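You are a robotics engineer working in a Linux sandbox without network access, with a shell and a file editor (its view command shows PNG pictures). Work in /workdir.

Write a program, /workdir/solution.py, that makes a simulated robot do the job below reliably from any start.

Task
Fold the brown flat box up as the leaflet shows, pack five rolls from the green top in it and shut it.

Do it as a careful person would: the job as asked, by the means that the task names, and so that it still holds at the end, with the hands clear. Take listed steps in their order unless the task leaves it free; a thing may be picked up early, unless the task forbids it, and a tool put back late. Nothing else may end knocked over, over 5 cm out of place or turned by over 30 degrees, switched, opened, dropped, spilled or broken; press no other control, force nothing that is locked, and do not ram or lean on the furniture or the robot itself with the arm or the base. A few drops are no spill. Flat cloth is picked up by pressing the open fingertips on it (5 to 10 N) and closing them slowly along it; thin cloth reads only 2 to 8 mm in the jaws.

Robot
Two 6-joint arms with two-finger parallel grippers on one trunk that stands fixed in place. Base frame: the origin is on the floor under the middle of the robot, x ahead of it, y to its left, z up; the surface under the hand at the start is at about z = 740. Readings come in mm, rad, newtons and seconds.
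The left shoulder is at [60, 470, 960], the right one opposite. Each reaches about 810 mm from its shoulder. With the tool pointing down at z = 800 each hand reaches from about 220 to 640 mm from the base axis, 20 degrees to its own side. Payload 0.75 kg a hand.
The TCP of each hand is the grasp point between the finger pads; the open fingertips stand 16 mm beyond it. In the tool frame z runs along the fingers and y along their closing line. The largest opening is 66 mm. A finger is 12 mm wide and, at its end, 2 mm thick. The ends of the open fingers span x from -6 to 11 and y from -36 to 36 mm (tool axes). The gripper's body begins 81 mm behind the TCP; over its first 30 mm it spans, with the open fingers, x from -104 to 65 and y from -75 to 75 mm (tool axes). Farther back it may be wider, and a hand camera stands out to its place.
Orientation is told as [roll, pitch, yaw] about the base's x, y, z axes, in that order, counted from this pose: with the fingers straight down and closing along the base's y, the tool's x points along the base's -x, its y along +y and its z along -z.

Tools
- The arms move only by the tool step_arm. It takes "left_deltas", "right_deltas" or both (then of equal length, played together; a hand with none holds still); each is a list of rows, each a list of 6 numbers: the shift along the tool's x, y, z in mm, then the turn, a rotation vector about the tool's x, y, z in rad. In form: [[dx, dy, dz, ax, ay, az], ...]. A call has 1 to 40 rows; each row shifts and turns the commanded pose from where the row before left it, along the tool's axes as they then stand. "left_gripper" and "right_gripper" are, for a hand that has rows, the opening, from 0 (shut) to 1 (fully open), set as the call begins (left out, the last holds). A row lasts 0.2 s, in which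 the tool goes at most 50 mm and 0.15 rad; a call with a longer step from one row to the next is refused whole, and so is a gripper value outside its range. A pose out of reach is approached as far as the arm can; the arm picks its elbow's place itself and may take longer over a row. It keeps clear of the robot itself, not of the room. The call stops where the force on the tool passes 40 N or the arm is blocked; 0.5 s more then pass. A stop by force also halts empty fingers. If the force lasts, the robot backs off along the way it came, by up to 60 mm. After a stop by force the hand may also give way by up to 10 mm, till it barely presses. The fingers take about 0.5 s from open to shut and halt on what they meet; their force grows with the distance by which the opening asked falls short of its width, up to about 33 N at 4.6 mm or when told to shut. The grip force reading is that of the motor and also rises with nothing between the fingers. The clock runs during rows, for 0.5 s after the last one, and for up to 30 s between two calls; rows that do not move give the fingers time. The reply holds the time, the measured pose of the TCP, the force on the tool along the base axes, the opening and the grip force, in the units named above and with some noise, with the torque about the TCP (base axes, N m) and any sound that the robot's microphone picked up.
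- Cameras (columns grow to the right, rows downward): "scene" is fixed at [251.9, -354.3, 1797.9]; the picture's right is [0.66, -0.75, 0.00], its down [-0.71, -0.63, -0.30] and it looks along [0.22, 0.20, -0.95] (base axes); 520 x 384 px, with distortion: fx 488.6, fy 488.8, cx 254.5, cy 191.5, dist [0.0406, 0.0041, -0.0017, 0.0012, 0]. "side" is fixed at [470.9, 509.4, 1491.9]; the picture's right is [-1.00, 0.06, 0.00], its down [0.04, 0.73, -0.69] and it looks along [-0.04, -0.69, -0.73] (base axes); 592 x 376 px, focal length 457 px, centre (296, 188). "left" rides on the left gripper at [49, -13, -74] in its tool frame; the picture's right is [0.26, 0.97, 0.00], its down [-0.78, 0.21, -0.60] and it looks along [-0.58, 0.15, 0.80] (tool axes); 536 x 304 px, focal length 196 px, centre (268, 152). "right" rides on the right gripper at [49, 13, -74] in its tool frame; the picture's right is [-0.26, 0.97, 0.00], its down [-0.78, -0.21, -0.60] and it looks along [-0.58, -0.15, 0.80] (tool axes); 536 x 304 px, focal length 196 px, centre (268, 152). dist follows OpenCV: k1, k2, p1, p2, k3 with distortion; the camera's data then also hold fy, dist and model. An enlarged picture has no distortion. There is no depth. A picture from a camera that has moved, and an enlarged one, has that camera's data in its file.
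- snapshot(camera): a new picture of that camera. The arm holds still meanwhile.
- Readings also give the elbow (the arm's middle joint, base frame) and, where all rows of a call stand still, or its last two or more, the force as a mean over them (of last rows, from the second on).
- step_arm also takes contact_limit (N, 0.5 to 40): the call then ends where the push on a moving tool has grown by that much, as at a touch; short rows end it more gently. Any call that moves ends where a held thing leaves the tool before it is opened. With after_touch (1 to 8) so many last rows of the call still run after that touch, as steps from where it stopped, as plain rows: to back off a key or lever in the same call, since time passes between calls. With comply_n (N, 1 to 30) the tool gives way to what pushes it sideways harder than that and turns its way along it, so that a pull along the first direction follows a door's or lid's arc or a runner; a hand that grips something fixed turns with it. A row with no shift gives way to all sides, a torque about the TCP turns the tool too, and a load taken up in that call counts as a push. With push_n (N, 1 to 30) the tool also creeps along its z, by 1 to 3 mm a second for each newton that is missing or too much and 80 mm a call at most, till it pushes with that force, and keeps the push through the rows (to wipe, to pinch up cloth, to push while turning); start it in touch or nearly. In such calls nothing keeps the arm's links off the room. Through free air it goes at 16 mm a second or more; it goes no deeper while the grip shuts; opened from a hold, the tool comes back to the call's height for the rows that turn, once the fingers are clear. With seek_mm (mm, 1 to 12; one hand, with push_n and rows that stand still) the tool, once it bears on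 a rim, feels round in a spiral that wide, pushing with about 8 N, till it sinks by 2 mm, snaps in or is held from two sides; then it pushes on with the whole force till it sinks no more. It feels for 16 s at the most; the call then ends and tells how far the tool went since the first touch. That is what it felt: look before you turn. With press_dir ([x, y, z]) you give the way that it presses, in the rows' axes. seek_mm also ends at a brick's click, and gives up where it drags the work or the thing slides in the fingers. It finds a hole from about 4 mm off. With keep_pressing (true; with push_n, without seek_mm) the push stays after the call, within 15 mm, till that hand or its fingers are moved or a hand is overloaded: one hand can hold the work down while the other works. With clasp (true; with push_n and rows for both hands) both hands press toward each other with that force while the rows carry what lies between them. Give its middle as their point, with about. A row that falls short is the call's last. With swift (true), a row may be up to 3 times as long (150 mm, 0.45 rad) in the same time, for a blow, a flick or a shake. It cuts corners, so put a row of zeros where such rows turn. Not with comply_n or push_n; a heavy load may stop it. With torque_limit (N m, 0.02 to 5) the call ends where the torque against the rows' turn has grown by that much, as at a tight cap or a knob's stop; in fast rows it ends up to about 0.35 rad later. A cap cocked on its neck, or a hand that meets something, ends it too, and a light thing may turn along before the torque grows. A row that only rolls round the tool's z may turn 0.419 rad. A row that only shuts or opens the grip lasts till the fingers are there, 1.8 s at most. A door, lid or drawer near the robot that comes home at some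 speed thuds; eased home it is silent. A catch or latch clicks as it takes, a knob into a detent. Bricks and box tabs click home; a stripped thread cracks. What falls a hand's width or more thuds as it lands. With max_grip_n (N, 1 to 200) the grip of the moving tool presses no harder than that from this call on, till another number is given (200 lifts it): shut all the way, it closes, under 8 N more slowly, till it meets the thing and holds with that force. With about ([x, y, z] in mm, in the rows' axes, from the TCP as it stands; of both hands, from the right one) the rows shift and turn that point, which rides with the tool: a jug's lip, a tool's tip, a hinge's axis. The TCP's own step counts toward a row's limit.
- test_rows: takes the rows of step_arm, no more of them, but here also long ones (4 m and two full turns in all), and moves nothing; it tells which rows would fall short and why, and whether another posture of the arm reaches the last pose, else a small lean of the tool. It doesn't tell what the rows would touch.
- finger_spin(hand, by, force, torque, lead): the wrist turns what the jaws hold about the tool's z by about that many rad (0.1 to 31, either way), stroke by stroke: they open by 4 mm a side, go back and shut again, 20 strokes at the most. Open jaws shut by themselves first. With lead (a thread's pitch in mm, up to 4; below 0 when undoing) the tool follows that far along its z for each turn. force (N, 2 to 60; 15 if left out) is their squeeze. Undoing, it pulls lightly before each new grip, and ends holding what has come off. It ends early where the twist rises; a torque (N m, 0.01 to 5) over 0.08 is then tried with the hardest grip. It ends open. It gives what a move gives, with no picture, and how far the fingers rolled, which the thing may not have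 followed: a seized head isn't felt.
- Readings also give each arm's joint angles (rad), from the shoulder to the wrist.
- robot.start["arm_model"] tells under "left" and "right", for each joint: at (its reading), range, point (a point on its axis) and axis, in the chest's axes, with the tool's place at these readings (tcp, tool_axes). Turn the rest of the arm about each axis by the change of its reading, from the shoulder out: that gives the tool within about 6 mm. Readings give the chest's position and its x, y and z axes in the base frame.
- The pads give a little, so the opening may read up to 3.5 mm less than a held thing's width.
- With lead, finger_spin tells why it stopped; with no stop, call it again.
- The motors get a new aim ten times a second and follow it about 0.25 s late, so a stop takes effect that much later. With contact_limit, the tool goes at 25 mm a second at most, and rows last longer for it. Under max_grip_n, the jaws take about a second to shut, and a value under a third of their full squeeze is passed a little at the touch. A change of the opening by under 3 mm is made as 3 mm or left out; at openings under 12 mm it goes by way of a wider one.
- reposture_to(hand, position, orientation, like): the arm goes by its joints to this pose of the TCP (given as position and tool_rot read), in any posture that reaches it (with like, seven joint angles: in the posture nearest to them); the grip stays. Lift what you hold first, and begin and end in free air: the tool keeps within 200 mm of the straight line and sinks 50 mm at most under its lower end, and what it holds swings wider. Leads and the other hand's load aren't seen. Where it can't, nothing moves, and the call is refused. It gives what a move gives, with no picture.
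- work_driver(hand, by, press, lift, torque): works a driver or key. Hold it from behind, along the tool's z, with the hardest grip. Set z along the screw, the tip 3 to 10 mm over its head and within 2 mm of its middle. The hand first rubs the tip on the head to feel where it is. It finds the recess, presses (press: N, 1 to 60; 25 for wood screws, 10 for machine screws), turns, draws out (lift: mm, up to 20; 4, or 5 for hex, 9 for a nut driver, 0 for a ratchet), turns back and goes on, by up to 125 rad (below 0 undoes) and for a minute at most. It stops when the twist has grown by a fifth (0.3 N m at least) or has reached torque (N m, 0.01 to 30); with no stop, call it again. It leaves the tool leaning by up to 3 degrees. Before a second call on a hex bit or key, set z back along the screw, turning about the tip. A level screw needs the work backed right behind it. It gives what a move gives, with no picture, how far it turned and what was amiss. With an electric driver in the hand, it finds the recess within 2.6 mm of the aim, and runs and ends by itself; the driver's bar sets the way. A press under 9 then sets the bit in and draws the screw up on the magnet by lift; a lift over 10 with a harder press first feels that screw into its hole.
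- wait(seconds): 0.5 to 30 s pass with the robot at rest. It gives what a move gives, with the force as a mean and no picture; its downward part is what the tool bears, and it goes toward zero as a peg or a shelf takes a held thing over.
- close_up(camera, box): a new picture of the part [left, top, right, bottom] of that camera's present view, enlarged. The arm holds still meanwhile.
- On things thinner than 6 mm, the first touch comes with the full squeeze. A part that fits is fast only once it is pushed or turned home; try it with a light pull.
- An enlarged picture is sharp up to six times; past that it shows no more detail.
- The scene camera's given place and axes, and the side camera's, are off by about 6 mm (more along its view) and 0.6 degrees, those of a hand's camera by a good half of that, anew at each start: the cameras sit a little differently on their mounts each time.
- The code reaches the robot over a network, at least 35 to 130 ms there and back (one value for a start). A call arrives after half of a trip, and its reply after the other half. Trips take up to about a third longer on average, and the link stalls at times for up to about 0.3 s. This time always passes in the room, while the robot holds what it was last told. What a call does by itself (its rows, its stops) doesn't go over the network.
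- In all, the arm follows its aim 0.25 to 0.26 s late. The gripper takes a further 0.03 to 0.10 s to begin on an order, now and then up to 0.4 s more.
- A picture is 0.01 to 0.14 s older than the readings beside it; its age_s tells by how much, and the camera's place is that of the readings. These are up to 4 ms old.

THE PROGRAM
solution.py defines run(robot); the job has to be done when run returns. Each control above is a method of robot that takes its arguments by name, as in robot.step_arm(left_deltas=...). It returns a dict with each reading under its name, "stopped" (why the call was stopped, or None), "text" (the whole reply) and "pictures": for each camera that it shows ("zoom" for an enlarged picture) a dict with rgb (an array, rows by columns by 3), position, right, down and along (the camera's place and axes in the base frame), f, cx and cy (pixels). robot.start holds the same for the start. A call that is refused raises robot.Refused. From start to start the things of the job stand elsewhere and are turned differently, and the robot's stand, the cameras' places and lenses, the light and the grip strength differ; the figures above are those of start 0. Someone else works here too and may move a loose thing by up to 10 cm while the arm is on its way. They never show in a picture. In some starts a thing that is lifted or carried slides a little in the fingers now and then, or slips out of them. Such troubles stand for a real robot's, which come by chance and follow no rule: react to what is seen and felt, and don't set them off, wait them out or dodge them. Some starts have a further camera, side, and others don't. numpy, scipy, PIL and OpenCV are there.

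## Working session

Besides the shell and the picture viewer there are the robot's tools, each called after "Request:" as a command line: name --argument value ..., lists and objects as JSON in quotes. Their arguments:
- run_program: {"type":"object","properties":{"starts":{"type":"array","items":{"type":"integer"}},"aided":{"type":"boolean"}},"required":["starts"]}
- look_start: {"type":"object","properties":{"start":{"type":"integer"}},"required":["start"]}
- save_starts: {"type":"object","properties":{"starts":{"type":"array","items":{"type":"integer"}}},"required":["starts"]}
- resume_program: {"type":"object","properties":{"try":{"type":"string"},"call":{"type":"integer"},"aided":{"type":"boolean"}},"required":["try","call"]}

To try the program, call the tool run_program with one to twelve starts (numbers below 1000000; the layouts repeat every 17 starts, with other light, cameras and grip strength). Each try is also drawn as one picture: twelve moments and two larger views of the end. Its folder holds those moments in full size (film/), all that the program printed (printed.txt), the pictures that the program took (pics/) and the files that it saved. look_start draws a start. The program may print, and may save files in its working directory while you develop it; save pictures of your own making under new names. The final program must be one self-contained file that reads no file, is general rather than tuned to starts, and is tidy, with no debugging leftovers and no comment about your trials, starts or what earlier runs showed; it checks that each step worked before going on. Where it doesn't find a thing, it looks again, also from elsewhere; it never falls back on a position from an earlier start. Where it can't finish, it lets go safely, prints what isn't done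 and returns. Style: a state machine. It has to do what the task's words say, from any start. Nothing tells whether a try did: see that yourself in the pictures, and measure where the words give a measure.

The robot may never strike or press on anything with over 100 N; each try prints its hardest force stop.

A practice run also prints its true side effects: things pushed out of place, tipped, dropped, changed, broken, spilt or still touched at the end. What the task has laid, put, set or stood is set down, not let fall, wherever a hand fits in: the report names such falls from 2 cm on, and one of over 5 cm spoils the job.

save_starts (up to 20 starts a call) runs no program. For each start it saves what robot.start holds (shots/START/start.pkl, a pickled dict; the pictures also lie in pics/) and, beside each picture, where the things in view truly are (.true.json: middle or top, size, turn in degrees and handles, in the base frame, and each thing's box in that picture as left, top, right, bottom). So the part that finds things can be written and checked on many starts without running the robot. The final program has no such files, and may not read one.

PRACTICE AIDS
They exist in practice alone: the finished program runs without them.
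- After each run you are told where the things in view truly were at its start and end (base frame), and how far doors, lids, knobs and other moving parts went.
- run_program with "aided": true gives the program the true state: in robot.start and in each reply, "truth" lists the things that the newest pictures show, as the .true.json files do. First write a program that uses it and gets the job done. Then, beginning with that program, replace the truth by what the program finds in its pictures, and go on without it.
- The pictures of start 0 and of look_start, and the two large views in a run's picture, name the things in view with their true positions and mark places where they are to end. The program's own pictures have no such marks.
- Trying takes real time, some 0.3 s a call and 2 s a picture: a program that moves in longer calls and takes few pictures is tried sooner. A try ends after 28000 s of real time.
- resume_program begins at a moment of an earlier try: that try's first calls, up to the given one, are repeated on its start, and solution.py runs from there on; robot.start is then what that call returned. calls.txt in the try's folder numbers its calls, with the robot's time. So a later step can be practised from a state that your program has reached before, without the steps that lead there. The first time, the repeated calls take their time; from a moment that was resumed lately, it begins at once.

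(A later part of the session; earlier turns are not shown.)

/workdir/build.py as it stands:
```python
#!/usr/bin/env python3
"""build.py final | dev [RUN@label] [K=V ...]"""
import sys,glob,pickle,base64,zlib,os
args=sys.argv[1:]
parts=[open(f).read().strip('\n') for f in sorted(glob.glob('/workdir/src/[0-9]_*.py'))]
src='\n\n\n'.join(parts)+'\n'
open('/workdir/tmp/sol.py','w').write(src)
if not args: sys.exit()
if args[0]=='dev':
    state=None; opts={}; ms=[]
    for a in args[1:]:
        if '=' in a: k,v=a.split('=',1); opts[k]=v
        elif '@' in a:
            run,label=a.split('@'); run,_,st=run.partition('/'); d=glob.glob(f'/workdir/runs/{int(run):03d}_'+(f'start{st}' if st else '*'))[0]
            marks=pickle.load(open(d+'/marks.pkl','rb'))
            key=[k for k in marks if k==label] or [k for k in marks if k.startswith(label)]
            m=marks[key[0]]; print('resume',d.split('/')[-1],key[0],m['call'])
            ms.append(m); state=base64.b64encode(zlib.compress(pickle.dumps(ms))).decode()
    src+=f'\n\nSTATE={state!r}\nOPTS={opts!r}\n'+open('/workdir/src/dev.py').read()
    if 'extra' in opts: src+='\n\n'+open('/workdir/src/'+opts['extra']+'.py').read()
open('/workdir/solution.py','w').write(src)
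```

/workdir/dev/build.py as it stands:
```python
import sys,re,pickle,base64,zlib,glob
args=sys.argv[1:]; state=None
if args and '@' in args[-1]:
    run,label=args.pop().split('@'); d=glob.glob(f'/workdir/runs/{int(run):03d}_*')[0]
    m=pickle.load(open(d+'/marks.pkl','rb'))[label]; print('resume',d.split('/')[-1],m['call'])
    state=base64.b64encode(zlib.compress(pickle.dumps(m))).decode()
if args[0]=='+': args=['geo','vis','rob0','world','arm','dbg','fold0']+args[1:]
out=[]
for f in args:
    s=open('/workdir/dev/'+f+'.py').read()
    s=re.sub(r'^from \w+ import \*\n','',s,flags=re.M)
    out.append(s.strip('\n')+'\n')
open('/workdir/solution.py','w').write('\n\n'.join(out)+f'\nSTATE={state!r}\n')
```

```bash
cd /workdir; cat src/2_vision.py
```

```text
# -------------------------------------------------------------------------------------------------------- pictures

def ramp(values, low, high):
    return np.clip((values - low) / (high - low), 0, 1)


class View:
    """One picture with its camera. Its layer `card` is 1 on brown card, -1 on the green top and 0 elsewhere."""

    def __init__(self, name, picture):
        self.name = name
        right, down = unit(picture["right"]), np.asarray(picture["down"], float)
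        down = unit(down - right * (down @ right))
        self.given = frame(np.column_stack([right, down, np.cross(right, down)]), picture["position"])
        self.pose, self.joints = self.given, None
        self.f = vec(picture["f"], picture.get("fy", picture["f"]))
        self.centre = vec(picture["cx"], picture["cy"]) - 0.5
        self.dist = np.asarray(picture.get("dist", np.zeros(5)), float)
        self.size = picture["rgb"].shape[1::-1]
        smooth = cv2.GaussianBlur(picture["rgb"].astype(np.float32), (0, 0), 0.8) + 4.0
        self.light = np.ascontiguousarray(smooth[..., 1])
        self.white = np.log(np.minimum(smooth[..., 0], smooth[..., 2]))
        red, blue = np.log(smooth[..., 0] / self.light), np.log(smooth[..., 2] / self.light)
        self.tone = red - blue
        self.card = (ramp(red, 0.03, 0.09) * ramp(-blue, 0.11, 0.18) - ramp(-red, 0.08, 0.15)) * ramp(self.light, 14, 26)
        self.shade = np.log(self.light + 15)

    def pixels(self, points):
        """Pixel places of points given in the camera's frame."""
        xy = points[..., :2] / np.maximum(points[..., 2:], 1.0)
        if self.dist.any():
            k1, k2, p1, p2, k3 = self.dist[:5]
            r2 = np.minimum((xy ** 2).sum(-1), 1.0)
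            x, y = xy[..., 0], xy[..., 1]
            g = 1 + r2 * (k1 + r2 * (k2 + r2 * k3))
            xy = np.stack([x * g + 2 * p1 * x * y + p2 * (r2 + 2 * x * x),
                           y * g + p1 * (r2 + 2 * y * y) + 2 * p2 * x * y], -1)
        return xy * self.f + self.centre

    def project(self, points):
        return self.pixels(apply(inverse(self.pose), points))

    def inside(self, pixels, margin=1.0):
        return ((pixels > margin) & (pixels < vec(*self.size) - 1 - margin)).all(-1)

    @staticmethod
    def sample(layer, pixels):
        p = np.clip(pixels, -9, 9999).astype(np.float32)
        rows = p.reshape(len(p), -1, 2)
        values = cv2.remap(layer, rows[..., 0], rows[..., 1], cv2.INTER_LINEAR, borderMode=cv2.BORDER_REPLICATE)
        return values.reshape(p.shape[:-1])

    def from_above(self, layer, grid):
        """A layer's values at a grid of points, and which of them are in the picture."""
        at = self.project(grid)
        return self.sample(layer, at), self.inside(at)


def level_grid(low, high, cell, z):
    x, y = np.meshgrid(np.arange(low[0], high[0], cell), np.arange(low[1], high[1], cell), indexing="ij")
    return np.dstack([x, y, np.full(x.shape, z)])


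def on_panel(name, points):
    """Which points of a panel's plane lie within its outline."""
    corners = np.array(PANELS[name][3], float)
    sides, to = np.roll(corners, -1, 0) - corners, points[:, None, :2] - corners
    return (sides[:, 0] * to[..., 1] > sides[:, 1] * to[..., 0]).all(1)


def make_edges(name, spacing=4.0):
    """Points along a panel's edges, the edge's direction there, and whether it is cut rather than creased."""
    corners = np.array(PANELS[name][3], float)
    points, ways = [], []
    for a, b in zip(corners, np.roll(corners, -1, 0)):
        count = int(np.linalg.norm(b - a) / spacing)
        for i in range(count):
            point = a + (b - a) * (i + 0.5) / count
            on_tab = name == "inner" and point[1] > 190 and 38 < abs(point[0]) < 78
            if not on_tab:
                points.append([*point, 0.0])
                ways.append([*unit(b - a), 0.0])
    points, ways = np.array(points), np.array(ways)
    return points, ways, ~np.any([on_panel(other, points + 2 * np.cross(ways, EZ)) for other in PANELS], 0)


EDGES = {name: make_edges(name) for name in PANELS}
EDGE_WORTH = vec(1, -0.7)


def clipped(polygon, nearest=8.0):
    """The part of a polygon that lies before the camera."""
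    if polygon[:, 2].min() >= nearest:
        return polygon
    out = []
    for a, b in zip(polygon, np.roll(polygon, -1, 0)):
        if a[2] >= nearest:
            out.append(a)
        if (a[2] >= nearest) != (b[2] >= nearest):
            out.append(a + (b - a) * (nearest - a[2]) / (b[2] - a[2]))
    return np.array(out).reshape(-1, 3)


def fill_hull(mask, pixels):
    cv2.fillConvexPoly(mask, cv2.convexHull((np.clip(pixels, -8000, 8000) * 8).astype(np.int32)), 1, shift=3)


def box_mask(view, box_in_camera, frames, panels=PANELS):
    mask = np.zeros(view.size[::-1], np.uint8)
    for name in panels:
        faces = np.split(apply(box_in_camera @ frames[name], CORNERS[name]), 2)
        corners = np.vstack([clipped(face) for face in faces])
        if len(corners) >= 3:
            fill_hull(mask, view.pixels(corners))
    return mask


def edges_in_view(view, name, panel_in_camera):
    """A panel's edge points in the picture: on the panel, their pixels, normals there, and pixels for a mm."""
    points, ways, _ = EDGES[name]
    placed = apply(panel_in_camera, points)
    at = view.pixels(placed)
    keep = (placed[:, 2] > 25) & view.inside(at, 3)
    along = (view.pixels(apply(panel_in_camera, points + ways)) - at)[keep]
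    normals = along[:, ::-1] * (1, -1) / np.maximum(np.linalg.norm(along, axis=1), 1e-6)[:, None]
    return points[keep], at[keep], normals, view.f[0] / placed[keep, 2]


def card_edges(view, at, normals, halves):
    """How far along each normal, within so many pixels, brown card gives way to green or grey; nan where it doesn't."""
    index, rows = np.arange(49), np.arange(len(at))
    steps = np.outer(halves, np.linspace(-1, 1, 49))
    lines = at[:, None] + normals[:, None] * steps[..., None]
    tone, card, light = (view.sample(layer, lines) for layer in (view.tone, view.card, view.light))
    seen = view.inside(lines, 0)
    ahead = index + 2 * np.clip(np.round(62 / halves), 1, 14).astype(int)[:, None]
    beyond = rows[:, None], np.minimum(ahead, 48)
    ground = ((card < -0.3) | ((np.abs(tone) < 0.15) & (light > 60))) & seen
    drop = tone - tone[beyond]
    good = (drop > 0.3) & (card > 0.5) & seen & ground[beyond] & (ahead <= 48)
    j = np.argmax(np.where(good, drop - 0.1 * np.abs(index + ahead - 48) / 24, -9), 1)
    part = np.clip((tone - tone[beyond][rows, j, None]) / np.maximum(drop[rows, j, None], 0.3), 0, 1)
    part = part * ((index >= j[:, None]) & (index <= ahead[rows, j, None]))
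    return np.where(good[rows, j], steps[rows, j] + (part.sum(1) - 0.5) * halves / 24, np.nan)


class Outline:
    """The points where the card is seen to end against the green top, near the model's outline."""

    def __init__(self, view, box_in_camera, frames, reach, panels):
        self.view, self.groups = view, []
        mask = box_mask(view, box_in_camera, frames)
        for name in panels:
            placed = box_in_camera @ frames[name]
            points, middle, normals, scales = edges_in_view(view, name, placed)
            for normal in (normals, -normals) if len(points) else ():
                rise = ((view.pixels(apply(placed, points + EZ)) - middle) * normal).sum(1)
                edge = points + np.outer(np.sign(rise), EZ) * CARD / 2
                at = view.pixels(apply(placed, edge))
                beyond = at[:, None] + normal[:, None] * (1.5 + np.outer(scales, [0.5, 2.0, 4.0]))[..., None]
                free = view.sample(mask, beyond).max(1) == 0
                if free.any():
                    offsets = card_edges(view, at, normal, np.maximum(reach * scales, 2.0) + 3.0)
                    found = free & np.isfinite(offsets)
                    if found.any():
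                        self.groups.append((name, edge[found], (at + normal * offsets[:, None])[found],
                                            (normal / np.maximum(scales, 1.5)[:, None])[found]))
        self.count = sum(len(group[1]) for group in self.groups)

    def misfit(self, box_in_camera, frames):
        return np.concatenate([((self.view.pixels(apply(box_in_camera @ frames[name], points)) - at) * normals).sum(1)
                               for name, points, at, normals in self.groups])


def outline_clash(view, box_in_camera, frames):
    """The share of the model's outline at which the picture shows green within it or card outside it."""
    mask = box_mask(view, box_in_camera, frames)
    agree = clash = 0
    for name in PANELS:
        _, at, normals, scales = edges_in_view(view, name, box_in_camera @ frames[name])
        if len(at):
            step = normals * (2 + 4 * scales)[:, None]
            probes = np.stack([at + step, at - step], 1)
            within = view.sample(mask, probes) > 0
            seen = view.sample(view.card, probes) * np.where(within, 1, -1)
            seen = seen[(within[:, 0] != within[:, 1]) & view.inside(probes).all(1)]
            agree += (seen > 0.5).all(1).sum()
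            clash += (seen < -0.5).any(1).sum()
    return (clash + 2) / (agree + clash + 2)


def edge_support(view, box_in_camera, frames, panels=PANELS, play=1.0):
    """How much of these panels' edges the picture shows within `play` mm of the model's, and how much it lacks."""
    placed = {name: box_in_camera @ frames[name] for name in PANELS}
    points = np.vstack([apply(placed[name], EDGES[name][0]) for name in panels])
    ways = np.vstack([EDGES[name][1] @ placed[name][:3, :3].T for name in panels])
    cut = np.concatenate([EDGES[name][2] for name in panels])
    at = view.pixels(points)
    visible = (points[:, 2] > 25) & view.inside(at, 3)
    for name in PANELS:
        into = inverse(placed[name])
        eye, local = into[:3, 3], apply(into, points)
        behind = local[:, 2] * np.sign(eye[2]) < -1.0
        through = eye + (local - eye) * (eye[2] / np.where(behind, eye[2] - local[:, 2], 1))[:, None]
        visible &= ~(behind & on_panel(name, through))
    if not visible.any():
        return np.zeros(2)
    along = (view.pixels(points + ways) - at)[visible]
    length = np.maximum(np.linalg.norm(along, axis=1), 1e-6)
    normals = along[:, ::-1] * (1, -1) / length[:, None]
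    halves = (HALF + play) * view.f[0] / points[visible, 2] + 0.5
    lines = at[visible, None] + normals[:, None] * np.outer(halves, np.linspace(-1, 1, 9))[..., None]
    (shade, tone, card), (shade2, tone2, card2) = (
        [view.sample(layer, lines + k * normals[:, None]) for layer in (view.shade, view.tone, view.card)]
        for k in (-1.2, 1.2))
    step = np.maximum(ramp(np.abs(shade - shade2), 0.06, 0.16), ramp(np.abs(tone - tone2), 0.12, 0.3))
    found = (step * (np.maximum(card, card2) > 0.4) * (np.minimum(shade, shade2) > 3.75)).max(1)
    known = cut[visible] & (np.abs(card) > 0.4).all(1) & (np.abs(card2) > 0.4).all(1)
    return np.array([found, known * (1 - found)]) @ np.minimum(length, 1)


def likely_folds(view, box_in_camera, folds, options, count=4):
    """The few options for some folds, unlike each other, whose edges the picture shows best."""
    moving = carried_by(options[0])
    scores = [edge_support(view, box_in_camera, panel_frames({**folds, **option}), moving, 2.0) @ EDGE_WORTH
              for option in options]
    chosen = []
    for index in np.argsort(scores)[::-1]:
        option = options[index]
        if len(chosen) < count and all(max(abs(option[name] - other[name]) for name in option) > 8 for other in chosen):
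            chosen.append(option)
    return chosen


def find_box(view, folds, near, yaws):
    """Place and yaw at which the box's shape best fits the card that a fixed camera sees, and how well."""
    cell, half = 4.0, 96
    grid = level_grid((-60, -900), (960, 560), cell, TABLE_Z)
    card, seen = view.from_above(view.card, grid)
    card = (card * seen).astype(np.float32)
    frames, eye = panel_frames(folds), view.pose[:3, 3]
    best = (-np.inf, None)
    for yaw in yaws:
        shape = np.zeros((2 * half + 1, 2 * half + 1), np.uint8)
        for name in PANELS:
            rays = apply(on_table(*near, yaw) @ frames[name], CORNERS[name]) - eye
            shadow = (eye + rays * (TABLE_Z - eye[2]) / rays[:, 2:])[:, :2]
            fill_hull(shape, ((shadow - near) / cell + half)[:, ::-1])
        around = cv2.dilate(shape, np.ones((13, 13), np.uint8)) - shape
        score = cv2.filter2D(card, -1, (shape / shape.sum() - around / around.sum()).astype(np.float32) / 2,
                             borderType=cv2.BORDER_CONSTANT)
        i, j = np.unravel_index(np.argmax(score), score.shape)
        best = max(best, (score[i, j], (*grid[i, j, :2], yaw)), key=lambda entry: entry[0])
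    return vec(*best[1]), best[0]


def find_rolls(view, low, high, floor=TABLE_Z, cell=1.5):
    """Middles of the white rolls that lie flat between two corners, the clearest first."""
    grid = level_grid(np.subtract(low, 40), np.add(high, 40), cell, floor + ROLL_HEIGHT)
    white, seen = view.from_above(view.white, grid)
    card, _ = view.from_above(view.card, grid)
    offsets = level_grid((-39, -39), (39.1, 39.1), cell, 0)
    radius, angle = np.hypot(offsets[..., 0], offsets[..., 1]), np.arctan2(offsets[..., 1], offsets[..., 0])

    def mean(layer, inner, outer, part=True):
        area = ((radius >= inner) & (radius < outer) & part).astype(np.float32)
        return cv2.filter2D(layer.astype(np.float32), -1, area / area.sum(), borderType=cv2.BORDER_CONSTANT)

    ring = np.sort([mean(white, 16, 26, np.cos(angle - k * math.pi / 4) > 0.92) for k in range(8)], 0)[1]
    contrast = np.minimum(ring - mean(white, 0, 10), ring - mean(white, 29, 37))
    valid = (mean(seen, 0, 37) > 0.99) & (mean(np.abs(card), 29, 39) > 0.3)
    sharp = np.where(valid & (contrast > 0.3), mean(white, 21, 27) - mean(white, 27.5, 33), 0)
    rolls = []
    while sharp.max() > 0.15:
        middle = grid[np.unravel_index(np.argmax(sharp), sharp.shape)]
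        distance = np.linalg.norm(grid - middle, axis=2)
        weights = np.where(distance < 5, np.maximum(sharp - 0.85 * sharp.max(), 0), 0)
        rolls.append(np.tensordot(weights, grid[..., :2], 2) / weights.sum())
        sharp[distance < 45] = 0
    return rolls


def fingertip_outline(side, width):
    """Points on the outline of one fingertip as its hand camera sees it, with the outline's direction (tool frame)."""
    a, b, c = (vec(x, side * (width / 2 + y), TIP[2]) for x, y in ((-2.1, 0), (7.2, 0), (7.2, 3.1)))
    from_a, from_c = vec(-0.35, side * 0.1, -1), vec(0.22, side * 0.39, -1)
    backs = np.arange(3, 30, 2.5)
    points = [a + (b - a) * t for t in (0.25, 0.4, 0.6, 0.75)]
    points += [a + from_a * t for t in backs] + [c + from_c * t for t in backs]
    return np.array(points), np.array([EX] * 4 + [-from_a] * len(backs) + [from_c] * len(backs))


def robust_step(misfit, jac, x, centre, prior, scale, noise=0.0):
    """Least squares with Cauchy weights and a Gaussian prior, linear about x; gives the estimate and its information."""
    y = x
    for _ in range(4):
        r = misfit + jac @ (y - x)
        w = 1 / (1 + (r / scale) ** 2) / max(scale, noise) ** 2
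        info = jac.T @ (jac * w[:, None]) + prior
        y = y - np.linalg.solve(info, jac.T @ (w * r) + prior @ (y - centre))
    return y, info


def fit_mount(view, mount, width):
    """The hand camera's true place on the tool, from where it sees the open fingertips; None if it doesn't see them."""
    x, sigma = np.zeros(6), vec(2.5, 2.5, 4, 0.005, 0.005, 0.005)
    for reach in (14, 8, 4, 2, 2):
        into, found = inverse(mount @ nudge(x)), []
        steps = np.arange(-reach - 3, reach + 3.01, 0.25)
        for side in (1, -1):
            points, ways = fingertip_outline(side, width)
            at = view.pixels(apply(into, points))
            along = view.pixels(apply(into, points + ways)) - at
            normals = side * along[:, ::-1] * (1, -1) / np.linalg.norm(along, axis=1)[:, None]
            lines = view.sample(view.light, at[:, None] + normals[:, None] * steps[:, None])
            for point, pixel, normal, line in zip(points, at, normals, lines):
                dark, bright = line[:-20], line[20:]
                score = np.where((dark < 0.55 * bright) & (dark < 70), (bright - dark) / (dark + 20), 0)
                j = int(np.argmax(score))
                if score[j] > 0.6:
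                    part = np.clip((bright[j] - line[j:j + 21]) / (bright[j] - dark[j]), 0, 1)
                    found.append((point, pixel + normal * (steps[j] + (part.sum() - 0.5) * 0.25), normal))
        if len(found) < 30:
            return None
        points, pixels, normals = (np.array(column) for column in zip(*found))

        def misfit(y):
            return ((view.pixels(apply(inverse(mount @ nudge(y)), points)) - pixels) * normals).sum(1)

        jac = np.column_stack([(misfit(x + e) - misfit(x)) / e.sum() for e in np.diag(sigma * 1e-3)])
        x, _ = robust_step(misfit(x), jac, x, np.zeros(6), np.diag(sigma ** -2), reach / 5)
    return mount @ nudge(x) if (np.abs(misfit(x)) < 0.5).sum() >= 36 else None
```

```bash
cd /workdir; awk '$1>=315 || /^(===|!!!|   )/' runs/067_start2/log.txt | tail -n 135 | cut -c1-210
```

```text
=== MARK survey.0 real 0
=== MARK clear.16 real 13
=== MARK near_side.83 real 47
   stop; forces before ([3.7, -0.8, -0.6], [-20.2, -5.5, 27.4]) after [0.7, 0.1, 0.2] [2.3, 0.8, 1.8]
   stop; forces before ([0.1, 0.5, 0.7], [-19.0, -4.1, 26.4]) after [0.8, 1.1, 0.4] [11.7, 4.7, 3.6]
=== MARK far_side.137 real 89
   stop; forces before ([0.6, 0.2, 0.8], [10.1, 1.8, 20.2]) after [0.5, -0.3, -0.8] [-0.7, 0.2, 2.2]
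=== MARK ears.217 real 151
    truth used ['near front ear'] True
   stop; forces before ([0.2, 0.6, 0.6], [-11.3, -6.1, 17.4]) after [-0.3, 0.1, 0.2] [0.6, -0.8, 2.1]
   stop; forces before ([0.4, -0.6, -0.1], [-7.1, -8.3, 22.5]) after [1.3, -0.3, -0.7] [1.8, -0.4, 4.0]
315 SEE right fold_ear:1394 ok clash 0.01 0.4s box 435 -268 5.8 err [-9.2 -4.3 -0.2] NBE=63/63
=== MARK front_wall.315 real 219
316 448s bring:1341 R20 tip -111,1,81 miss -0,1,-0 w40 g0 F3,1,5 | FBE=62 FFE=71 NBE=63 NFE=60 NS=75 box 444 -264 6 
317 SEE right bring:1342 ok clash 0.02 0.1s box 435 -267 5.5 err [-9.4 -3.  -0.5] 
318 450s bring:1343 R4 tip -111,-1,36 miss -1,-1,1 w40 g0 F4,2,4 | FBE=62 FFE=71 NBE=63 NFE=60 NS=75 box 444 -264 6 
319 451s bring:1343 R1 tip -111,-1,34 miss -1,-1,-2 w40 g0 F1,0,4 | FFE=71 NBE=63 NFE=60 NS=75 box 444 -264 6 
320 452s bring:1344 R1 tip -109,-1,35 miss 1,-1,-1 w2 g33 F4,0,8 | FFE=71 NBE=63 NFE=60 NS=82 box 445 -264 6 
321 455s bring:1347 R12 tip -112,169,35 miss 3,0,-1 w2 g33 F-8,-12,5 | FBE=62 FFE=71 NBE=63 NFE=60 NS=83 box 424 -107 0 
322 456s bring:1349 R1 tip -107,1,34 miss 3,1,-1 w40 g0 F-2,-4,4 | FBE=62 FFE=71 NBE=63 NFE=60 NS=76 box 424 -107 0 
323 457s bring:1350 R3 tip -108,0,106 miss 2,0,0 w40 g0 F-3,-1,-9 | FBE=62 FFE=71 NBE=63 NFE=60 NS=76 box 424 -107 0 
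324 SEE right bring:1351 ok clash 0.06 0.1s box 418 -110 -0.5 err [-5.8 -2.5 -0.5] 
325 464s pin:1296 R32 tip -1,-31,84 miss -1,-1,-4 w50 g0 F3,2,5 | FBE=62 FFE=71 FS=74 NBE=63 NFE=60 NS=76 box 424 -107 0 
326 SEE right pin:1297 FAIL clash 0.22 0.1s box 418 -110 -0.5 err [-5.8 -2.5 -0.5] 
    truth used [] True
327 466s pin:1298 R4 tip -0,-30,12 miss -0,-0,-0 w50 g0 F3,2,4 | FBE=62 FFE=71 FS=74 NBE=63 NFE=60 NS=76 box 424 -107 0 
328 467s pin:1300 R6 tip -1,-30,4 miss -1,0,1 w49 g0 F2,8,27 | FBE=62 FFE=71 FS=74 NBE=63 NFE=60 NS=76 box 425 -106 0 
329 471s look_at_front:1426 L14 tip -43,148,123 miss 2,3,-4 w66 g0 F-10,12,-2 | FBE=62 FS=74 NBE=63 NFE=60 NS=76 box 424 -107 0 
330 SEE left look_at_front:1426 FAIL clash 0.06 0.8s box 417 -112 -0.5 err [-6.6 -4.8 -0.5] front=0/0 rim=0/-0 inner=0/0
    truth used [] True
331 474s lift_lip:1434 L8 tip -3,184,52 miss -3,-1,-1 w66 g0 F3,-3,4 | FBE=62 FS=74 NBE=63 NFE=60 NS=76 box 424 -107 0 
332 SEE left lift_lip:1435 ok clash 0.12 0.1s box 418 -110 -0.7 err [-5.7 -2.6 -0.7] 
333 476s lift_lip:1436 L5 tip -1,170,15 miss -1,1,-2 w66 g0 F-11,9,4 | FBE=62 FFE=71 FS=74 NBE=63 NS=76 box 424 -107 0 
334 476s lift_lip:1436 L1 tip 2,166,18 miss 2,-2,1 w66 g0 F-3,3,-5 | FBE=62 FFE=71 FS=74 NBE=63 NS=76 box 424 -107 0 
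335 477s lift_lip:1436 L1 tip 1,166,18 miss 1,-2,1 w66 g0 F14,-11,-5 | FBE=62 FFE=71 NBE=63 NFE=60 NS=76 box 424 -107 0 
336 478s lift_lip:1438 L3 tip -0,167,12 miss -0,1,-0 w66 g1 F-14,13,11 | FBE=62 FFE=71 NBE=63 NFE=60 NS=76 box 424 -107 0 
337 480s lift_lip:1438 L4 tip 3,161,11 miss 3,6,-1 w66 g1 F-14,18,12 | FBE=62 FFE=71 NBE=63 NFE=60 NS=76 box 424 -107 0 
338 485s lift_lip:1443 L23 tip 0,121,46 miss 0,-0,-3 w66 g0 F-16,21,1 | FBE=62 FFE=71 inner=1 NBE=63 NFE=60 NS=76 rim=1 box 424 -107 0 
339 487s lift_lip:1445 L10 tip -2,177,55 miss -2,-1,-3 w66 g0 F11,-11,-6 | FBE=62 FS=74 inner=1 NBE=63 NFE=60 NS=76 rim=1 box 424 -107 0 
340 490s look_at_front:1426 L8 tip -44,148,128 miss 1,2,1 w66 g0 F-1,3,-7 | FBE=62 FS=74 inner=1 NBE=63 NFE=60 NS=76 rim=1 box 424 -107 0 
341 SEE left look_at_front:1426 FAIL clash 0.14 0.7s box 418 -110 -0.7 err [-5.7 -2.6 -0.7] front=0/0 rim=21/1 inner=7/1
    truth used ['rim', 'inner'] True
342 493s lift_lip:1434 L8 tip -2,185,53 miss -2,-0,-0 w66 g0 F3,-2,3 | FBE=62 FS=74 inner=1 NBE=63 NFE=60 NS=76 rim=1 box 424 -107 0 
343 SEE left lift_lip:1435 ok clash 0.14 0.1s box 418 -110 -0.6 err [-5.5 -2.9 -0.6] 
344 494s lift_lip:1436 L5 tip -1,168,16 miss -1,-0,-1 w66 g0 F-10,11,5 | FBE=62 FFE=71 inner=1 NBE=63 NFE=60 NS=76 rim=1 box 424 -107 0 
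345 495s lift_lip:1436 L1 tip 0,167,17 miss 0,-2,-0 w66 g0 F-4,4,-5 | FBE=62 FFE=71 inner=1 NBE=63 NFE=60 NS=76 rim=1 box 424 -107 0 
346 496s lift_lip:1436 L1 tip 1,168,16 miss 1,-1,-0 w66 g0 F12,-11,-5 | FBE=62 FFE=71 FS=74 inner=1 NBE=63 NS=76 rim=1 box 424 -107 0 
347 497s lift_lip:1438 L3 tip -0,167,11 miss -0,0,-1 w66 g1 F-10,11,10 | FBE=62 FFE=71 inner=1 NBE=63 NFE=60 NS=76 rim=1 box 424 -108 0 
348 498s lift_lip:1438 L4 tip 3,160,11 miss 3,5,-1 w66 g0 F-15,18,12 | FBE=62 FFE=71 inner=1 NBE=63 NFE=60 NS=76 rim=1 box 424 -108 0 
349 504s lift_lip:1443 L23 tip 8,128,48 miss 8,8,-1 w66 g1 F-17,27,4 | FBE=62 FFE=71 front=1 inner=16 NBE=63 NFE=60 NS=76 rim=43 box 427 -111 -2 
350 506s lift_lip:1445 L10 tip -2,177,54 miss -2,-1,-4 w66 g0 F12,-11,-6 | FBE=62 FS=74 inner=2 NBE=63 NFE=60 NS=76 rim=18 box 427 -111 -2 
351 508s look_at_front:1426 L8 tip -45,147,125 miss 0,1,-3 w66 g0 F-1,1,-8 | FBE=62 FS=74 inner=2 NBE=63 NFE=60 NS=76 rim=18 box 427 -111 -2 
352 SEE left look_at_front:1426 FAIL clash 0.23 0.8s box 418 -110 -0.6 err [-8.5  1.1  1.4] front=0/-0 rim=21/18 inner=7/2
    truth used [] True
353 512s lift_front:1458 L9 tip -0,193,46 miss -0,-1,-1 w66 g0 F4,-2,3 | FBE=62 FFE=71 FS=74 inner=2 NBE=63 NS=76 rim=18 box 427 -111 -2 
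354 514s lift_front:1459 L6 tip -1,151,23 miss -1,-2,0 w66 g0 F-11,9,5 | FBE=62 FFE=71 inner=2 NBE=63 NFE=60 NS=76 rim=18 box 427 -111 -2 
355 514s lift_front:1459 L1 tip -2,152,20 miss -2,-1,-2 w66 g0 F12,-9,-7 | FBE=62 FFE=71 inner=2 NBE=63 NFE=60 NS=76 rim=18 box 427 -111 -2 
356 522s lift_front:1462 L35 tip 5,49,85 miss 5,5,-0 w66 g1 F-15,20,2 | FBE=62 FFE=96 front=90 inner=4 NBE=63 NFE=97 NS=64 rim=24 box 427 -111 -2 
357 526s lift_front:1464 L16 tip -2,164,100 miss -2,1,-4 w66 g0 F12,-11,-5 | FBE=62 FFE=72 FS=70 front=42 inner=3 NBE=63 NS=65 rim=19 box 427 -111 -2 
358 528s look_at_front:1426 L8 tip -44,147,126 miss 1,2,-1 w66 g0 F-1,1,-8 | FBE=62 FS=70 front=42 inner=3 NBE=63 NFE=62 NS=65 rim=19 box 427 -111 -2 
359 SEE left look_at_front:1426 ok clash 0.06 0.7s box 424 -114 -2.2 err [-3.5 -3.5 -0.2] front=4/42 rim=77/19 inner=2/3 FS=76/70 NS=76/65
    truth used ['front', 'rim', 'far side', 'near side'] True
=== MARK lock.359 real 261
360 531s roll_lip_over:1491 L10 tip -36,214,63 miss -1,0,3 w40 g0 F4,-2,4 | FBE=62 FS=70 front=42 inner=3 NBE=63 NFE=62 NS=65 rim=19 box 427 -111 -2 
361 533s unpin:1306 R6 tip 1,-26,98 miss 1,1,-0 w50 g0 F-2,-1,-6 | FBE=62 FS=70 front=42 inner=3 NBE=63 NFE=62 NS=65 rim=19 box 427 -111 -2 
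362 535s hold_side:1470 R6 tip -112,-24,76 miss 2,1,1 w44 g0 F8,8,-4 | FFE=72 front=42 inner=3 NBE=63 NFE=62 NS=65 rim=19 box 427 -111 -2 
363 536s hold_side:1472 R3 tip -115,-25,29 miss -0,-0,-1 w44 g0 F4,2,4 | FFE=72 front=42 inner=3 NBE=63 NFE=62 NS=65 rim=19 box 427 -111 -2 
364 537s hold_side:1472 R1 tip -115,-25,28 miss -0,0,-2 w44 g0 F-3,-2,-7 | FFE=72 front=42 inner=3 NBE=63 NFE=62 NS=65 rim=19 box 427 -111 -2 
365 538s hold_side:1473 R3 tip -103,-22,33 miss 2,3,3 w2 g32 F-9,-6,6 | FFE=72 front=16 inner=3 NBE=63 NFE=76 NS=88 rim=19 box 430 -112 -3 
366 540s hold_side:1475 R3 tip -102,-22,33 miss 2,3,3 w2 g31 F-5,-0,14 | FFE=72 front=13 inner=3 NBE=63 NFE=75 NS=89 rim=19 box 430 -112 -3 
367 541s roll_lip_over:1494 L5 tip -37,159,43 miss -2,-1,-2 w40 g0 F-8,7,5 | FFE=72 front=13 inner=3 NBE=63 NFE=76 NS=89 rim=19 box 430 -112 -3 
368 542s roll_lip_over:1494 L1 tip -36,159,43 miss -1,-0,-2 w40 g0 F9,-7,-7 | FFE=72 front=13 inner=3 NBE=63 NFE=76 NS=89 rim=19 box 430 -112 -3 
369 547s roll_lip_over:1498 L21 tip -34,95,70 miss 1,2,-1 w40 g0 F-9,13,3 | FFE=77 front=61 inner=3 NBE=63 NFE=89 NS=91 rim=20 box 430 -112 -3 
370 548s roll_lip_over:1498 L1 tip -34,93,71 miss 1,1,-1 w40 g0 F-4,8,4 | FFE=77 front=62 inner=3 NBE=63 NFE=89 NS=92 rim=20 box 430 -112 -3 
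371 550s roll_lip_over:1498 L6 tip -34,73,73 miss 1,-4,15 w50 g0 F-13,16,14 | FFE=84 FS=68 front=77 inner=3 NBE=63 NFE=89 NS=92 rim=20 box 430 -112 -3 
372 550s roll_lip_over:1498 L1 tip -34,71,73 miss 1,-6,15 w49 g0 F-5,5,22 | FFE=85 FS=68 front=79 inner=3 NBE=63 NFE=89 NS=92 rim=20 box 430 -113 -3 
373 552s roll_lip_over:1498 L3 tip -34,61,74 miss 1,-11,26 w49 g0 F-12,15,18 | FFE=92 FS=68 front=88 inner=3 NBE=63 NFE=90 NS=92 rim=20 box 431 -113 -3 
374 552s roll_lip_over:1498 L1 tip -34,63,66 miss 1,-9,18 w49 g0 F-4,4,25 | FFE=91 FS=68 front=88 inner=3 NBE=63 NFE=90 NS=92 rim=18 box 431 -113 -3 
375 553s let_side_go:1479 R1 tip -101,-23,32 miss 5,2,2 w2 g30 F12,11,-6 | FFE=91 FS=68 front=88 inner=3 NBE=63 NFE=90 NS=90 rim=18 box 431 -113 -3 
376 554s let_side_go:1480 R1 tip -105,-25,31 miss 1,0,1 w30 g0 F6,7,-6 | FFE=91 FS=68 front=88 inner=3 NBE=63 NFE=89 NS=82 rim=18 box 431 -113 -3 
377 555s let_side_go:1481 R2 tip -105,-25,79 miss 2,0,-1 w30 g0 F4,4,-7 | FFE=91 FS=68 front=88 inner=3 NBE=63 NFE=89 NS=82 rim=18 box 431 -113 -3 
378 558s hold_side:1470 R10 tip 111,-27,71 miss -3,-2,-4 w44 g0 F-15,-8,1 | FBE=62 FFE=77 FS=68 front=54 inner=3 NFE=79 NS=78 rim=18 box 430 -122 -2 
379 559s hold_side:1472 R3 tip 111,-26,25 miss -3,-1,-5 w44 g0 F-0,-1,4 | FBE=62 FFE=72 FS=68 front=47 inner=3 NFE=73 NS=75 rim=18 box 430 -122 -2 
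380 560s hold_side:1472 R1 tip 117,-24,35 miss 2,1,5 w44 g0 F8,4,-5 | FBE=62 FFE=72 FS=68 front=47 inner=3 NFE=73 NS=75 rim=18 box 430 -122 -2 
381 561s hold_side:1473 R3 tip 107,-25,37 miss 3,-0,8 w2 g33 F15,8,-0 | FBE=62 FFE=88 FS=92 front=44 inner=3 NFE=71 NS=74 rim=18 box 426 -123 -2 
382 562s let_side_go:1479 R1 tip 109,-23,37 miss 3,2,7 w2 g33 F-15,-10,10 | FBE=62 FFE=88 FS=92 front=44 inner=3 NFE=71 NS=73 rim=18 box 427 -122 -1 
383 563s let_side_go:1480 R1 tip 107,-23,32 miss 2,2,2 w30 g0 F-1,-1,3 | FBE=62 FFE=74 FS=77 front=44 inner=3 NFE=71 NS=73 rim=18 box 427 -122 -1 
384 564s let_side_go:1481 R3 tip 108,-23,86 miss 1,2,6 w30 g0 F-4,-2,-7 | FBE=62 FFE=73 FS=76 front=44 inner=3 NFE=71 NS=73 rim=18 box 422 -123 -1 
385 SEE right roll_lip_over:1504 FAIL clash 0.89 0.1s box 420 -115 -2.0 err [-2.3  8.2 -1. ] front=90/44 rim=62/18 inner=20/3 FS=89/76 FFE=90/73 NS=89/73 NFE=90/71
    truth used ['front', 'rim', 'inner', 'far side', 'far front ear', 'near side', 'near front ear'] True
386 566s roll_lip_over:1509 L6 tip -37,71,37 miss -2,7,-11 w40 g0 F-11,15,3 | back=1 FBE=62 FFE=73 FS=76 front=44 inner=3 NFE=71 NS=73 rim=18 box 421 -148 0 UP 743 1 
387 567s roll_lip_over:1509 L3 tip -39,73,22 miss -4,8,-14 w40 g0 F-10,16,3 | FBE=62 FFE=73 FS=76 front=44 inner=3 NFE=71 NS=73 rim=18 box 421 -148 0 
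388 568s roll_lip_over:1509 L3 tip -40,74,13 miss -5,9,-15 w36 g1 F-12,19,4 | FBE=62 FFE=73 FS=75 front=45 inner=3 NFE=71 NS=73 rim=18 box 421 -153 1 
389 570s roll_lip_over:1509 L3 tip -39,71,12 miss -4,5,-9 w32 g1 F-12,23,6 | FBE=62 FFE=72 FS=75 front=45 inner=5 NFE=71 NS=73 rim=25 box 421 -157 1 
390 571s roll_lip_over:1509 L2 tip -39,70,13 miss -4,0,-1 w27 g6 F-10,19,8 | FBE=62 FFE=73 FS=74 front=47 inner=7 NFE=70 NS=71 rim=30 box 420 -157 0 
391 573s roll_lip_over:1509 L2 tip -39,68,17 miss -4,-5,6 w21 g13 F7,-10,12 | FBE=62 FFE=74 FS=72 front=52 inner=3 NFE=72 NS=70 rim=29 box 420 -157 0 
392 574s roll_lip_over:1509 L2 tip -39,69,27 miss -4,-9,17 w6 g19 F13,-25,7 | FBE=62 FFE=83 FS=70 front=74 inner=-2 NFE=82 NS=66 rim=11 box 420 -145 0 
393 575s click_tabs:1522 L2 tip -35,73,27 miss -0,-5,17 w35 g0 F-4,6,2 | FBE=62 FFE=74 FS=70 front=56 inner=2 NFE=72 NS=66 rim=16 box 421 -154 0 
394 576s click_tabs:1523 L3 tip -42,78,25 miss -2,0,2 w35 g0 F10,-20,-6 | FBE=62 FFE=72 FS=70 front=47 inner=3 NFE=66 NS=66 rim=19 box 419 -152 1 
395 577s click_tabs:1523 L1 tip -41,78,24 miss -1,0,1 w35 g0 F-7,15,3 | FBE=62 FFE=72 FS=70 front=47 inner=3 NFE=66 NS=66 rim=19 box 419 -152 1 
396 578s click_tabs:1524 L3 tip -39,71,34 miss 1,-7,11 w3 g33 F-3,6,6 | FBE=62 FFE=83 FS=68 front=75 inner=1 NBE=63 NFE=82 NS=63 rim=14 box 413 -144 -3 
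397 579s click_tabs:1526 L4 tip -40,71,35 miss -0,-7,12 w2 g33 F-4,11,12 | FBE=62 FFE=86 FS=68 front=82 NBE=63 NFE=86 NS=63 rim=12 box 412 -140 -3 
398 581s click_tabs:1526 L3 tip -42,70,35 miss -2,-8,12 w2 g33 F-4,13,13 | FBE=62 FFE=88 FS=68 front=86 NBE=63 NFE=88 NS=63 rim=13 box 412 -138 -2 
399 582s click_tabs:1526 L3 tip -43,69,35 miss -3,-9,12 w2 g33 F-2,9,14 | FBE=62 FFE=94 FS=68 front=91 NBE=63 NFE=94 NS=63 rim=13 box 411 -136 -2 
!!! SETBACK lock a pose is out of the left hand's reach joints:773 <- plan:793 <- push:853 <- click_tabs:1526 <- lock:1661
400 583s let_go:1784 L2 tip -46,76,26 miss -2,7,-10 w31 g3 F-8,23,12 | FBE=62 FFE=79 FS=68 front=67 inner=11 NBE=63 NFE=78 NS=63 rim=37 box 411 -137 -2 
401 585s let_go:1785 L6 tip -74,70,88 miss -2,4,-7 w30 g0 F1,1,-6 | FBE=62 FFE=72 FS=68 front=52 inner=3 NFE=68 NS=63 rim=19 box 398 -168 3 
402 586s let_go:1784 R2 tip 112,-13,95 miss 3,-0,9 w42 g0 F6,2,-2 | FBE=62 FFE=72 FS=68 front=52 inner=3 NFE=68 NS=63 rim=19 box 398 -169 3 
403 588s let_go:1785 R6 tip 109,-45,165 miss -1,-0,3 w42 g0 F-2,-1,-8 | FBE=62 FFE=72 FS=68 front=51 inner=3 NBE=63 NFE=68 NS=63 rim=19 box 398 -170 4 
404 592s park:1217 L16 tip -130,556,229 miss 2,1,-15 w66 g0 F11,-2,2 | FBE=62 FFE=72 FS=68 front=48 inner=3 rim=19 box 398 -170 4 
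405 596s park:1217 R21 tip -114,-475,242 miss -4,1,-2 w66 g0 F-0,1,-9 | NBE=63 box 398 -170 4 
406 SEE scene locate:1242 FAIL clash 0.68 0.2s box 400 -172 1.9 err [ 2.  -2.  -2.1] 
    truth used [] False
=== MARK lock.406 real 300
407 598s click_tabs:1522 L2 tip -83,606,228 miss -0,1,-16 w36 g0 F9,-3,1 | NBE=63 box 398 -170 4 
408 606s click_tabs:1523 L39 tip -42,81,25 miss -2,3,2 w36 g0 F-8,24,3 | FFE=74 FS=67 front=57 inner=3 NBE=62 NFE=71 NS=62 rim=20 box 408 -240 9 
409 607s click_tabs:1523 L1 tip -40,78,24 miss -0,0,1 w36 g0 F-8,26,3 | FFE=73 FS=67 front=55 inner=3 NBE=62 NFE=70 NS=62 rim=20 box 410 -247 9 
410 609s click_tabs:1524 L3 tip -40,78,25 miss -0,0,1 w0 g26 F-9,25,2 | FFE=72 FS=67 front=48 inner=3 NBE=62 NFE=65 NS=62 rim=19 box 410 -247 9 
!!! SETBACK lock a pose is out of the left hand's reach joints:773 <- plan:793 <- push:853 <- click_tabs:1526 <- lock:1661
SHOT end FFE=72 FS=67 front=48 inner=3 NBE=62 NFE=65 NS=62 rim=19 box 410 -247 9 [[288.0, 209.0, 750.0, 0.0], [354.0, 209.0, 750.0, 0.0], [420.0, 208.0, 750.0, 0.0], [486.0, 209.0, 750.0, 0.0], [549.0, 211.0, 7
END real 305 offsets [-0.8 -0.   0.1  3.1  0.9  3.7] [-0.3  0.1  0.1 -0.7  2.  -0.8]
```

```bash
cd /workdir; cat lk.py tmp/t4.py tmp/t5.py; python3 lk.py 67/2:326,330,352,359
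```

```text
"""offline access to recorded looks"""
import sys,glob,pickle,os
sys.path.insert(0,'/workdir/tmp')
from sol import *
np.set_printoptions(linewidth=200,suppress=True,precision=1)
def looks(pattern):
    for f in sorted(glob.glob(f'/workdir/runs/{pattern}/looks.pkl')):
        with open(f,'rb') as h:
            while True:
                try: d=pickle.load(h)
                except EOFError: break
                d['run']=f.split('/')[-2]; yield d
def view_of(d):
    p=dict(d['picture']); p['rgb']=np.ascontiguousarray(cv2.imdecode(p['rgb'],1)[:,:,::-1])
    v=View(d['name'],p); v.joints,v.mount,v.rgb=d['joints'],d['mount'],p['rgb']
    w=World(); w.x,w.cov=d['x'].copy(),d['cov'].copy(); v.pose=w.camera(v)
    return v,w
def draw(v,w,gain=1.3,scale=1.5,colour=(0,0,255)):
    im=cv2.resize(np.clip(v.rgb[:,:,::-1]*gain,0,255).astype(np.uint8),None,fx=scale,fy=scale,interpolation=cv2.INTER_CUBIC)
    if w is not None:
        fr=panel_frames(w.folds()); B=w.box_in(v)
        for n in PANELS:
            for p in edges_in_view(v,n,B@fr[n])[1]: cv2.circle(im,tuple(int(c) for c in (p+0.5)*scale),1,colour,-1)
    return im
def sheet(ims,cols=2,name='/workdir/tmp/m.png'):
    h,w=ims[0].shape[:2]; ims=[cv2.resize(i,(w,h)) for i in ims]
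    while len(ims)%cols: ims.append(np.zeros_like(ims[0]))
    cv2.imwrite(name,np.vstack([np.hstack(ims[i:i+cols]) for i in range(0,len(ims),cols)]))
if __name__=='__main__':
    ims=[]
    for a in sys.argv[1:]:
        run,ns=a.split(':')
        for d in looks(run.replace('/','_start')):
            if str(d['n']) in ns.split(','):
                v,w=view_of(d); w.x=d['after']; im=draw(v,None if os.environ.get('RAW') else w,float(os.environ.get('GAIN',1.3)),1.3); cv2.putText(im,f"{d['run']} {d['n']}",(5,15),0,0.5,(0,255,255)); ims.append(im)
    sheet(ims,2 if len(ims)>1 else 1)
import sys,time; sys.path.insert(0,'/workdir')
from lk import *
pat=sys.argv[1]; mode=sys.argv[2] if len(sys.argv)>2 else 'bad'
n=bad=0; t0=time.time(); rms=[]; rat=[]
for d in looks(pat):
    if d['reach']!=12 or (len(sys.argv)>3 and sys.argv[3] not in d['where']): continue
    v,w=view_of(d); ok=w.see(v,d['options']) or w.see(v,d['options'],40); tr=d['truth']; f=w.folds()
    errs={k:(round(f[k]),round(tr[k])) for k in HINGES if k in tr and abs(f[k]-tr[k])>4 and (not d['options'] or k in d['options'][0])}
    n+=1; bad+=bool(errs) or not ok
    s=v,w.box_in(v),panel_frames(f)
    if ok:
        o=Outline(*s,2,PANELS); m=o.misfit(*s[1:]); e=edge_support(*s); rms.append((np.median(abs(m)),o.count)); rat.append((round(e[1]/e[0],2),d['run'],d['n'],d['where']))
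    if mode=='all' or errs or not ok: print(d['run'],d['n'],d['where'],ok,f'sup {edge_support(*s).round()} clash {outline_clash(*s):.2f}',(w.x-d['after'])[:2],errs)
print(n,'looks',bad,'bad',round(time.time()-t0),'s; median misfit, count',np.mean(rms,0)*(100,1))
print(*sorted(rat)[-5:],np.median([r[0] for r in rat])*100,sep="\n")
import sys,time; sys.path.insert(0,'/workdir')
from lk import *
run,n=sys.argv[1].replace('/','_start'),int(sys.argv[2]); reach=int(sys.argv[3]) if len(sys.argv)>3 else 12
for d in looks(run):
    if d['n']!=n or d['reach']!=12: continue
    v,w=view_of(d); options=d['options']; print('prior',w.x[:2],np.sqrt(np.diag(w.cov))[:2],'truth',d['truth'].get('box'),{k:(round(w.fold(k)),d['truth'].get(k)) for k in options[0]})
    steady=[k for k in PANELS if k not in carried_by(options[0])]
    x=(w.fit(v,w.x,[r for r in (40,24,12,6) if r<=reach],steady) or [w.x])[0]; print('steady',x[:2],math.degrees(x[2]))
    if len(options)<40: print([(*o.values(),round(edge_support(v,w.box_in(v,x),panel_frames({**w.folds(x),**o}),carried_by(o),2.0)@EDGE_WORTH)) for o in options])
    for o in likely_folds(v,w.box_in(v,x),w.folds(x),options):
        t=copy.deepcopy(w); t.expect(o,20); g=x.copy(); g[FOLDS]=np.where([k in o for k in HINGES],t.x[FOLDS],x[FOLDS]); f=t.fit(v,g,(8,4,2,1.5),PANELS)
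        if f: s=v,w.box_in(v,f[0]),panel_frames(w.folds(f[0])); print(o,'->',{k:round(w.folds(f[0])[k]) for k in o},f[0][:2],edge_support(*s).round(),round(outline_clash(*s),2))
    breakTraceback (most recent call last):
  File "/workdir/lk.py", line 36, in <module>
    sheet(ims,2 if len(ims)>1 else 1)
    ~~~~~^^^^^^^^^^^^^^^^^^^^^^^^^^^^
  File "/workdir/lk.py", line 26, in sheet
    h,w=ims[0].shape[:2]; ims=[cv2.resize(i,(w,h)) for i in ims]
        ~~~^^^
IndexError: list index out of range
```

```bash
cd /workdir; ./build.py; python3 lk.py 067/2:326,330,352,359; python3 tmp/t4.py '067*' bad
```

```text
067_start1 174 fold_flap:1376 True sup [284.  28.] clash 0.16 [0. 0.] {'near side': (93, 76)}
067_start2 244 fold_ear:1394 True sup [352.   8.] clash 0.05 [0. 0.] {'near front ear': (66, 61)}
067_start2 248 fold_ear:1399 True sup [247.  11.] clash 0.02 [0. 0.] {'near front ear': (66, 61)}
067_start2 326 pin:1297 False sup [235.  20.] clash 0.22 [0. 0.] {}
067_start2 330 look_at_front:1426 False sup [218.   3.] clash 0.06 [0. 0.] {}
067_start2 341 look_at_front:1426 False sup [196.  14.] clash 0.14 [0. 0.] {'rim': (21, 1), 'inner': (7, 1)}
067_start2 352 look_at_front:1426 False sup [169.  24.] clash 0.23 [0. 0.] {'inner': (7, 2)}
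067_start2 359 look_at_front:1426 True sup [359.   4.] clash 0.06 [0. 0.] {'front': (4, 42), 'rim': (77, 19)}
067_start2 385 roll_lip_over:1504 False sup [150. 124.] clash 0.89 [0. 0.] {'front': (90, 44), 'rim': (62, 18), 'inner': (20, 3), 'far side': (89, 76), 'far front ear': (90, 73), 'near side': (89, 73), 'near front ear': (90, 71)}
067_start2 406 locate:1242 False sup [159.  40.] clash 0.68 [0. 0.] {}
84 looks 10 bad 28 s; median misfit, count [  6.7 145.6]
(np.float64(0.1), '067_start2', 282, 'fold_ear:1399')
(np.float64(0.11), '067_start1', 3, 'locate:1242')
(np.float64(0.11), '067_start1', 30, 'locate:1242')
(np.float64(0.12), '067_start1', 119, 'locate:1242')
(np.float64(0.12), '067_start2', 332, 'lift_lip:1435')
2.0
```

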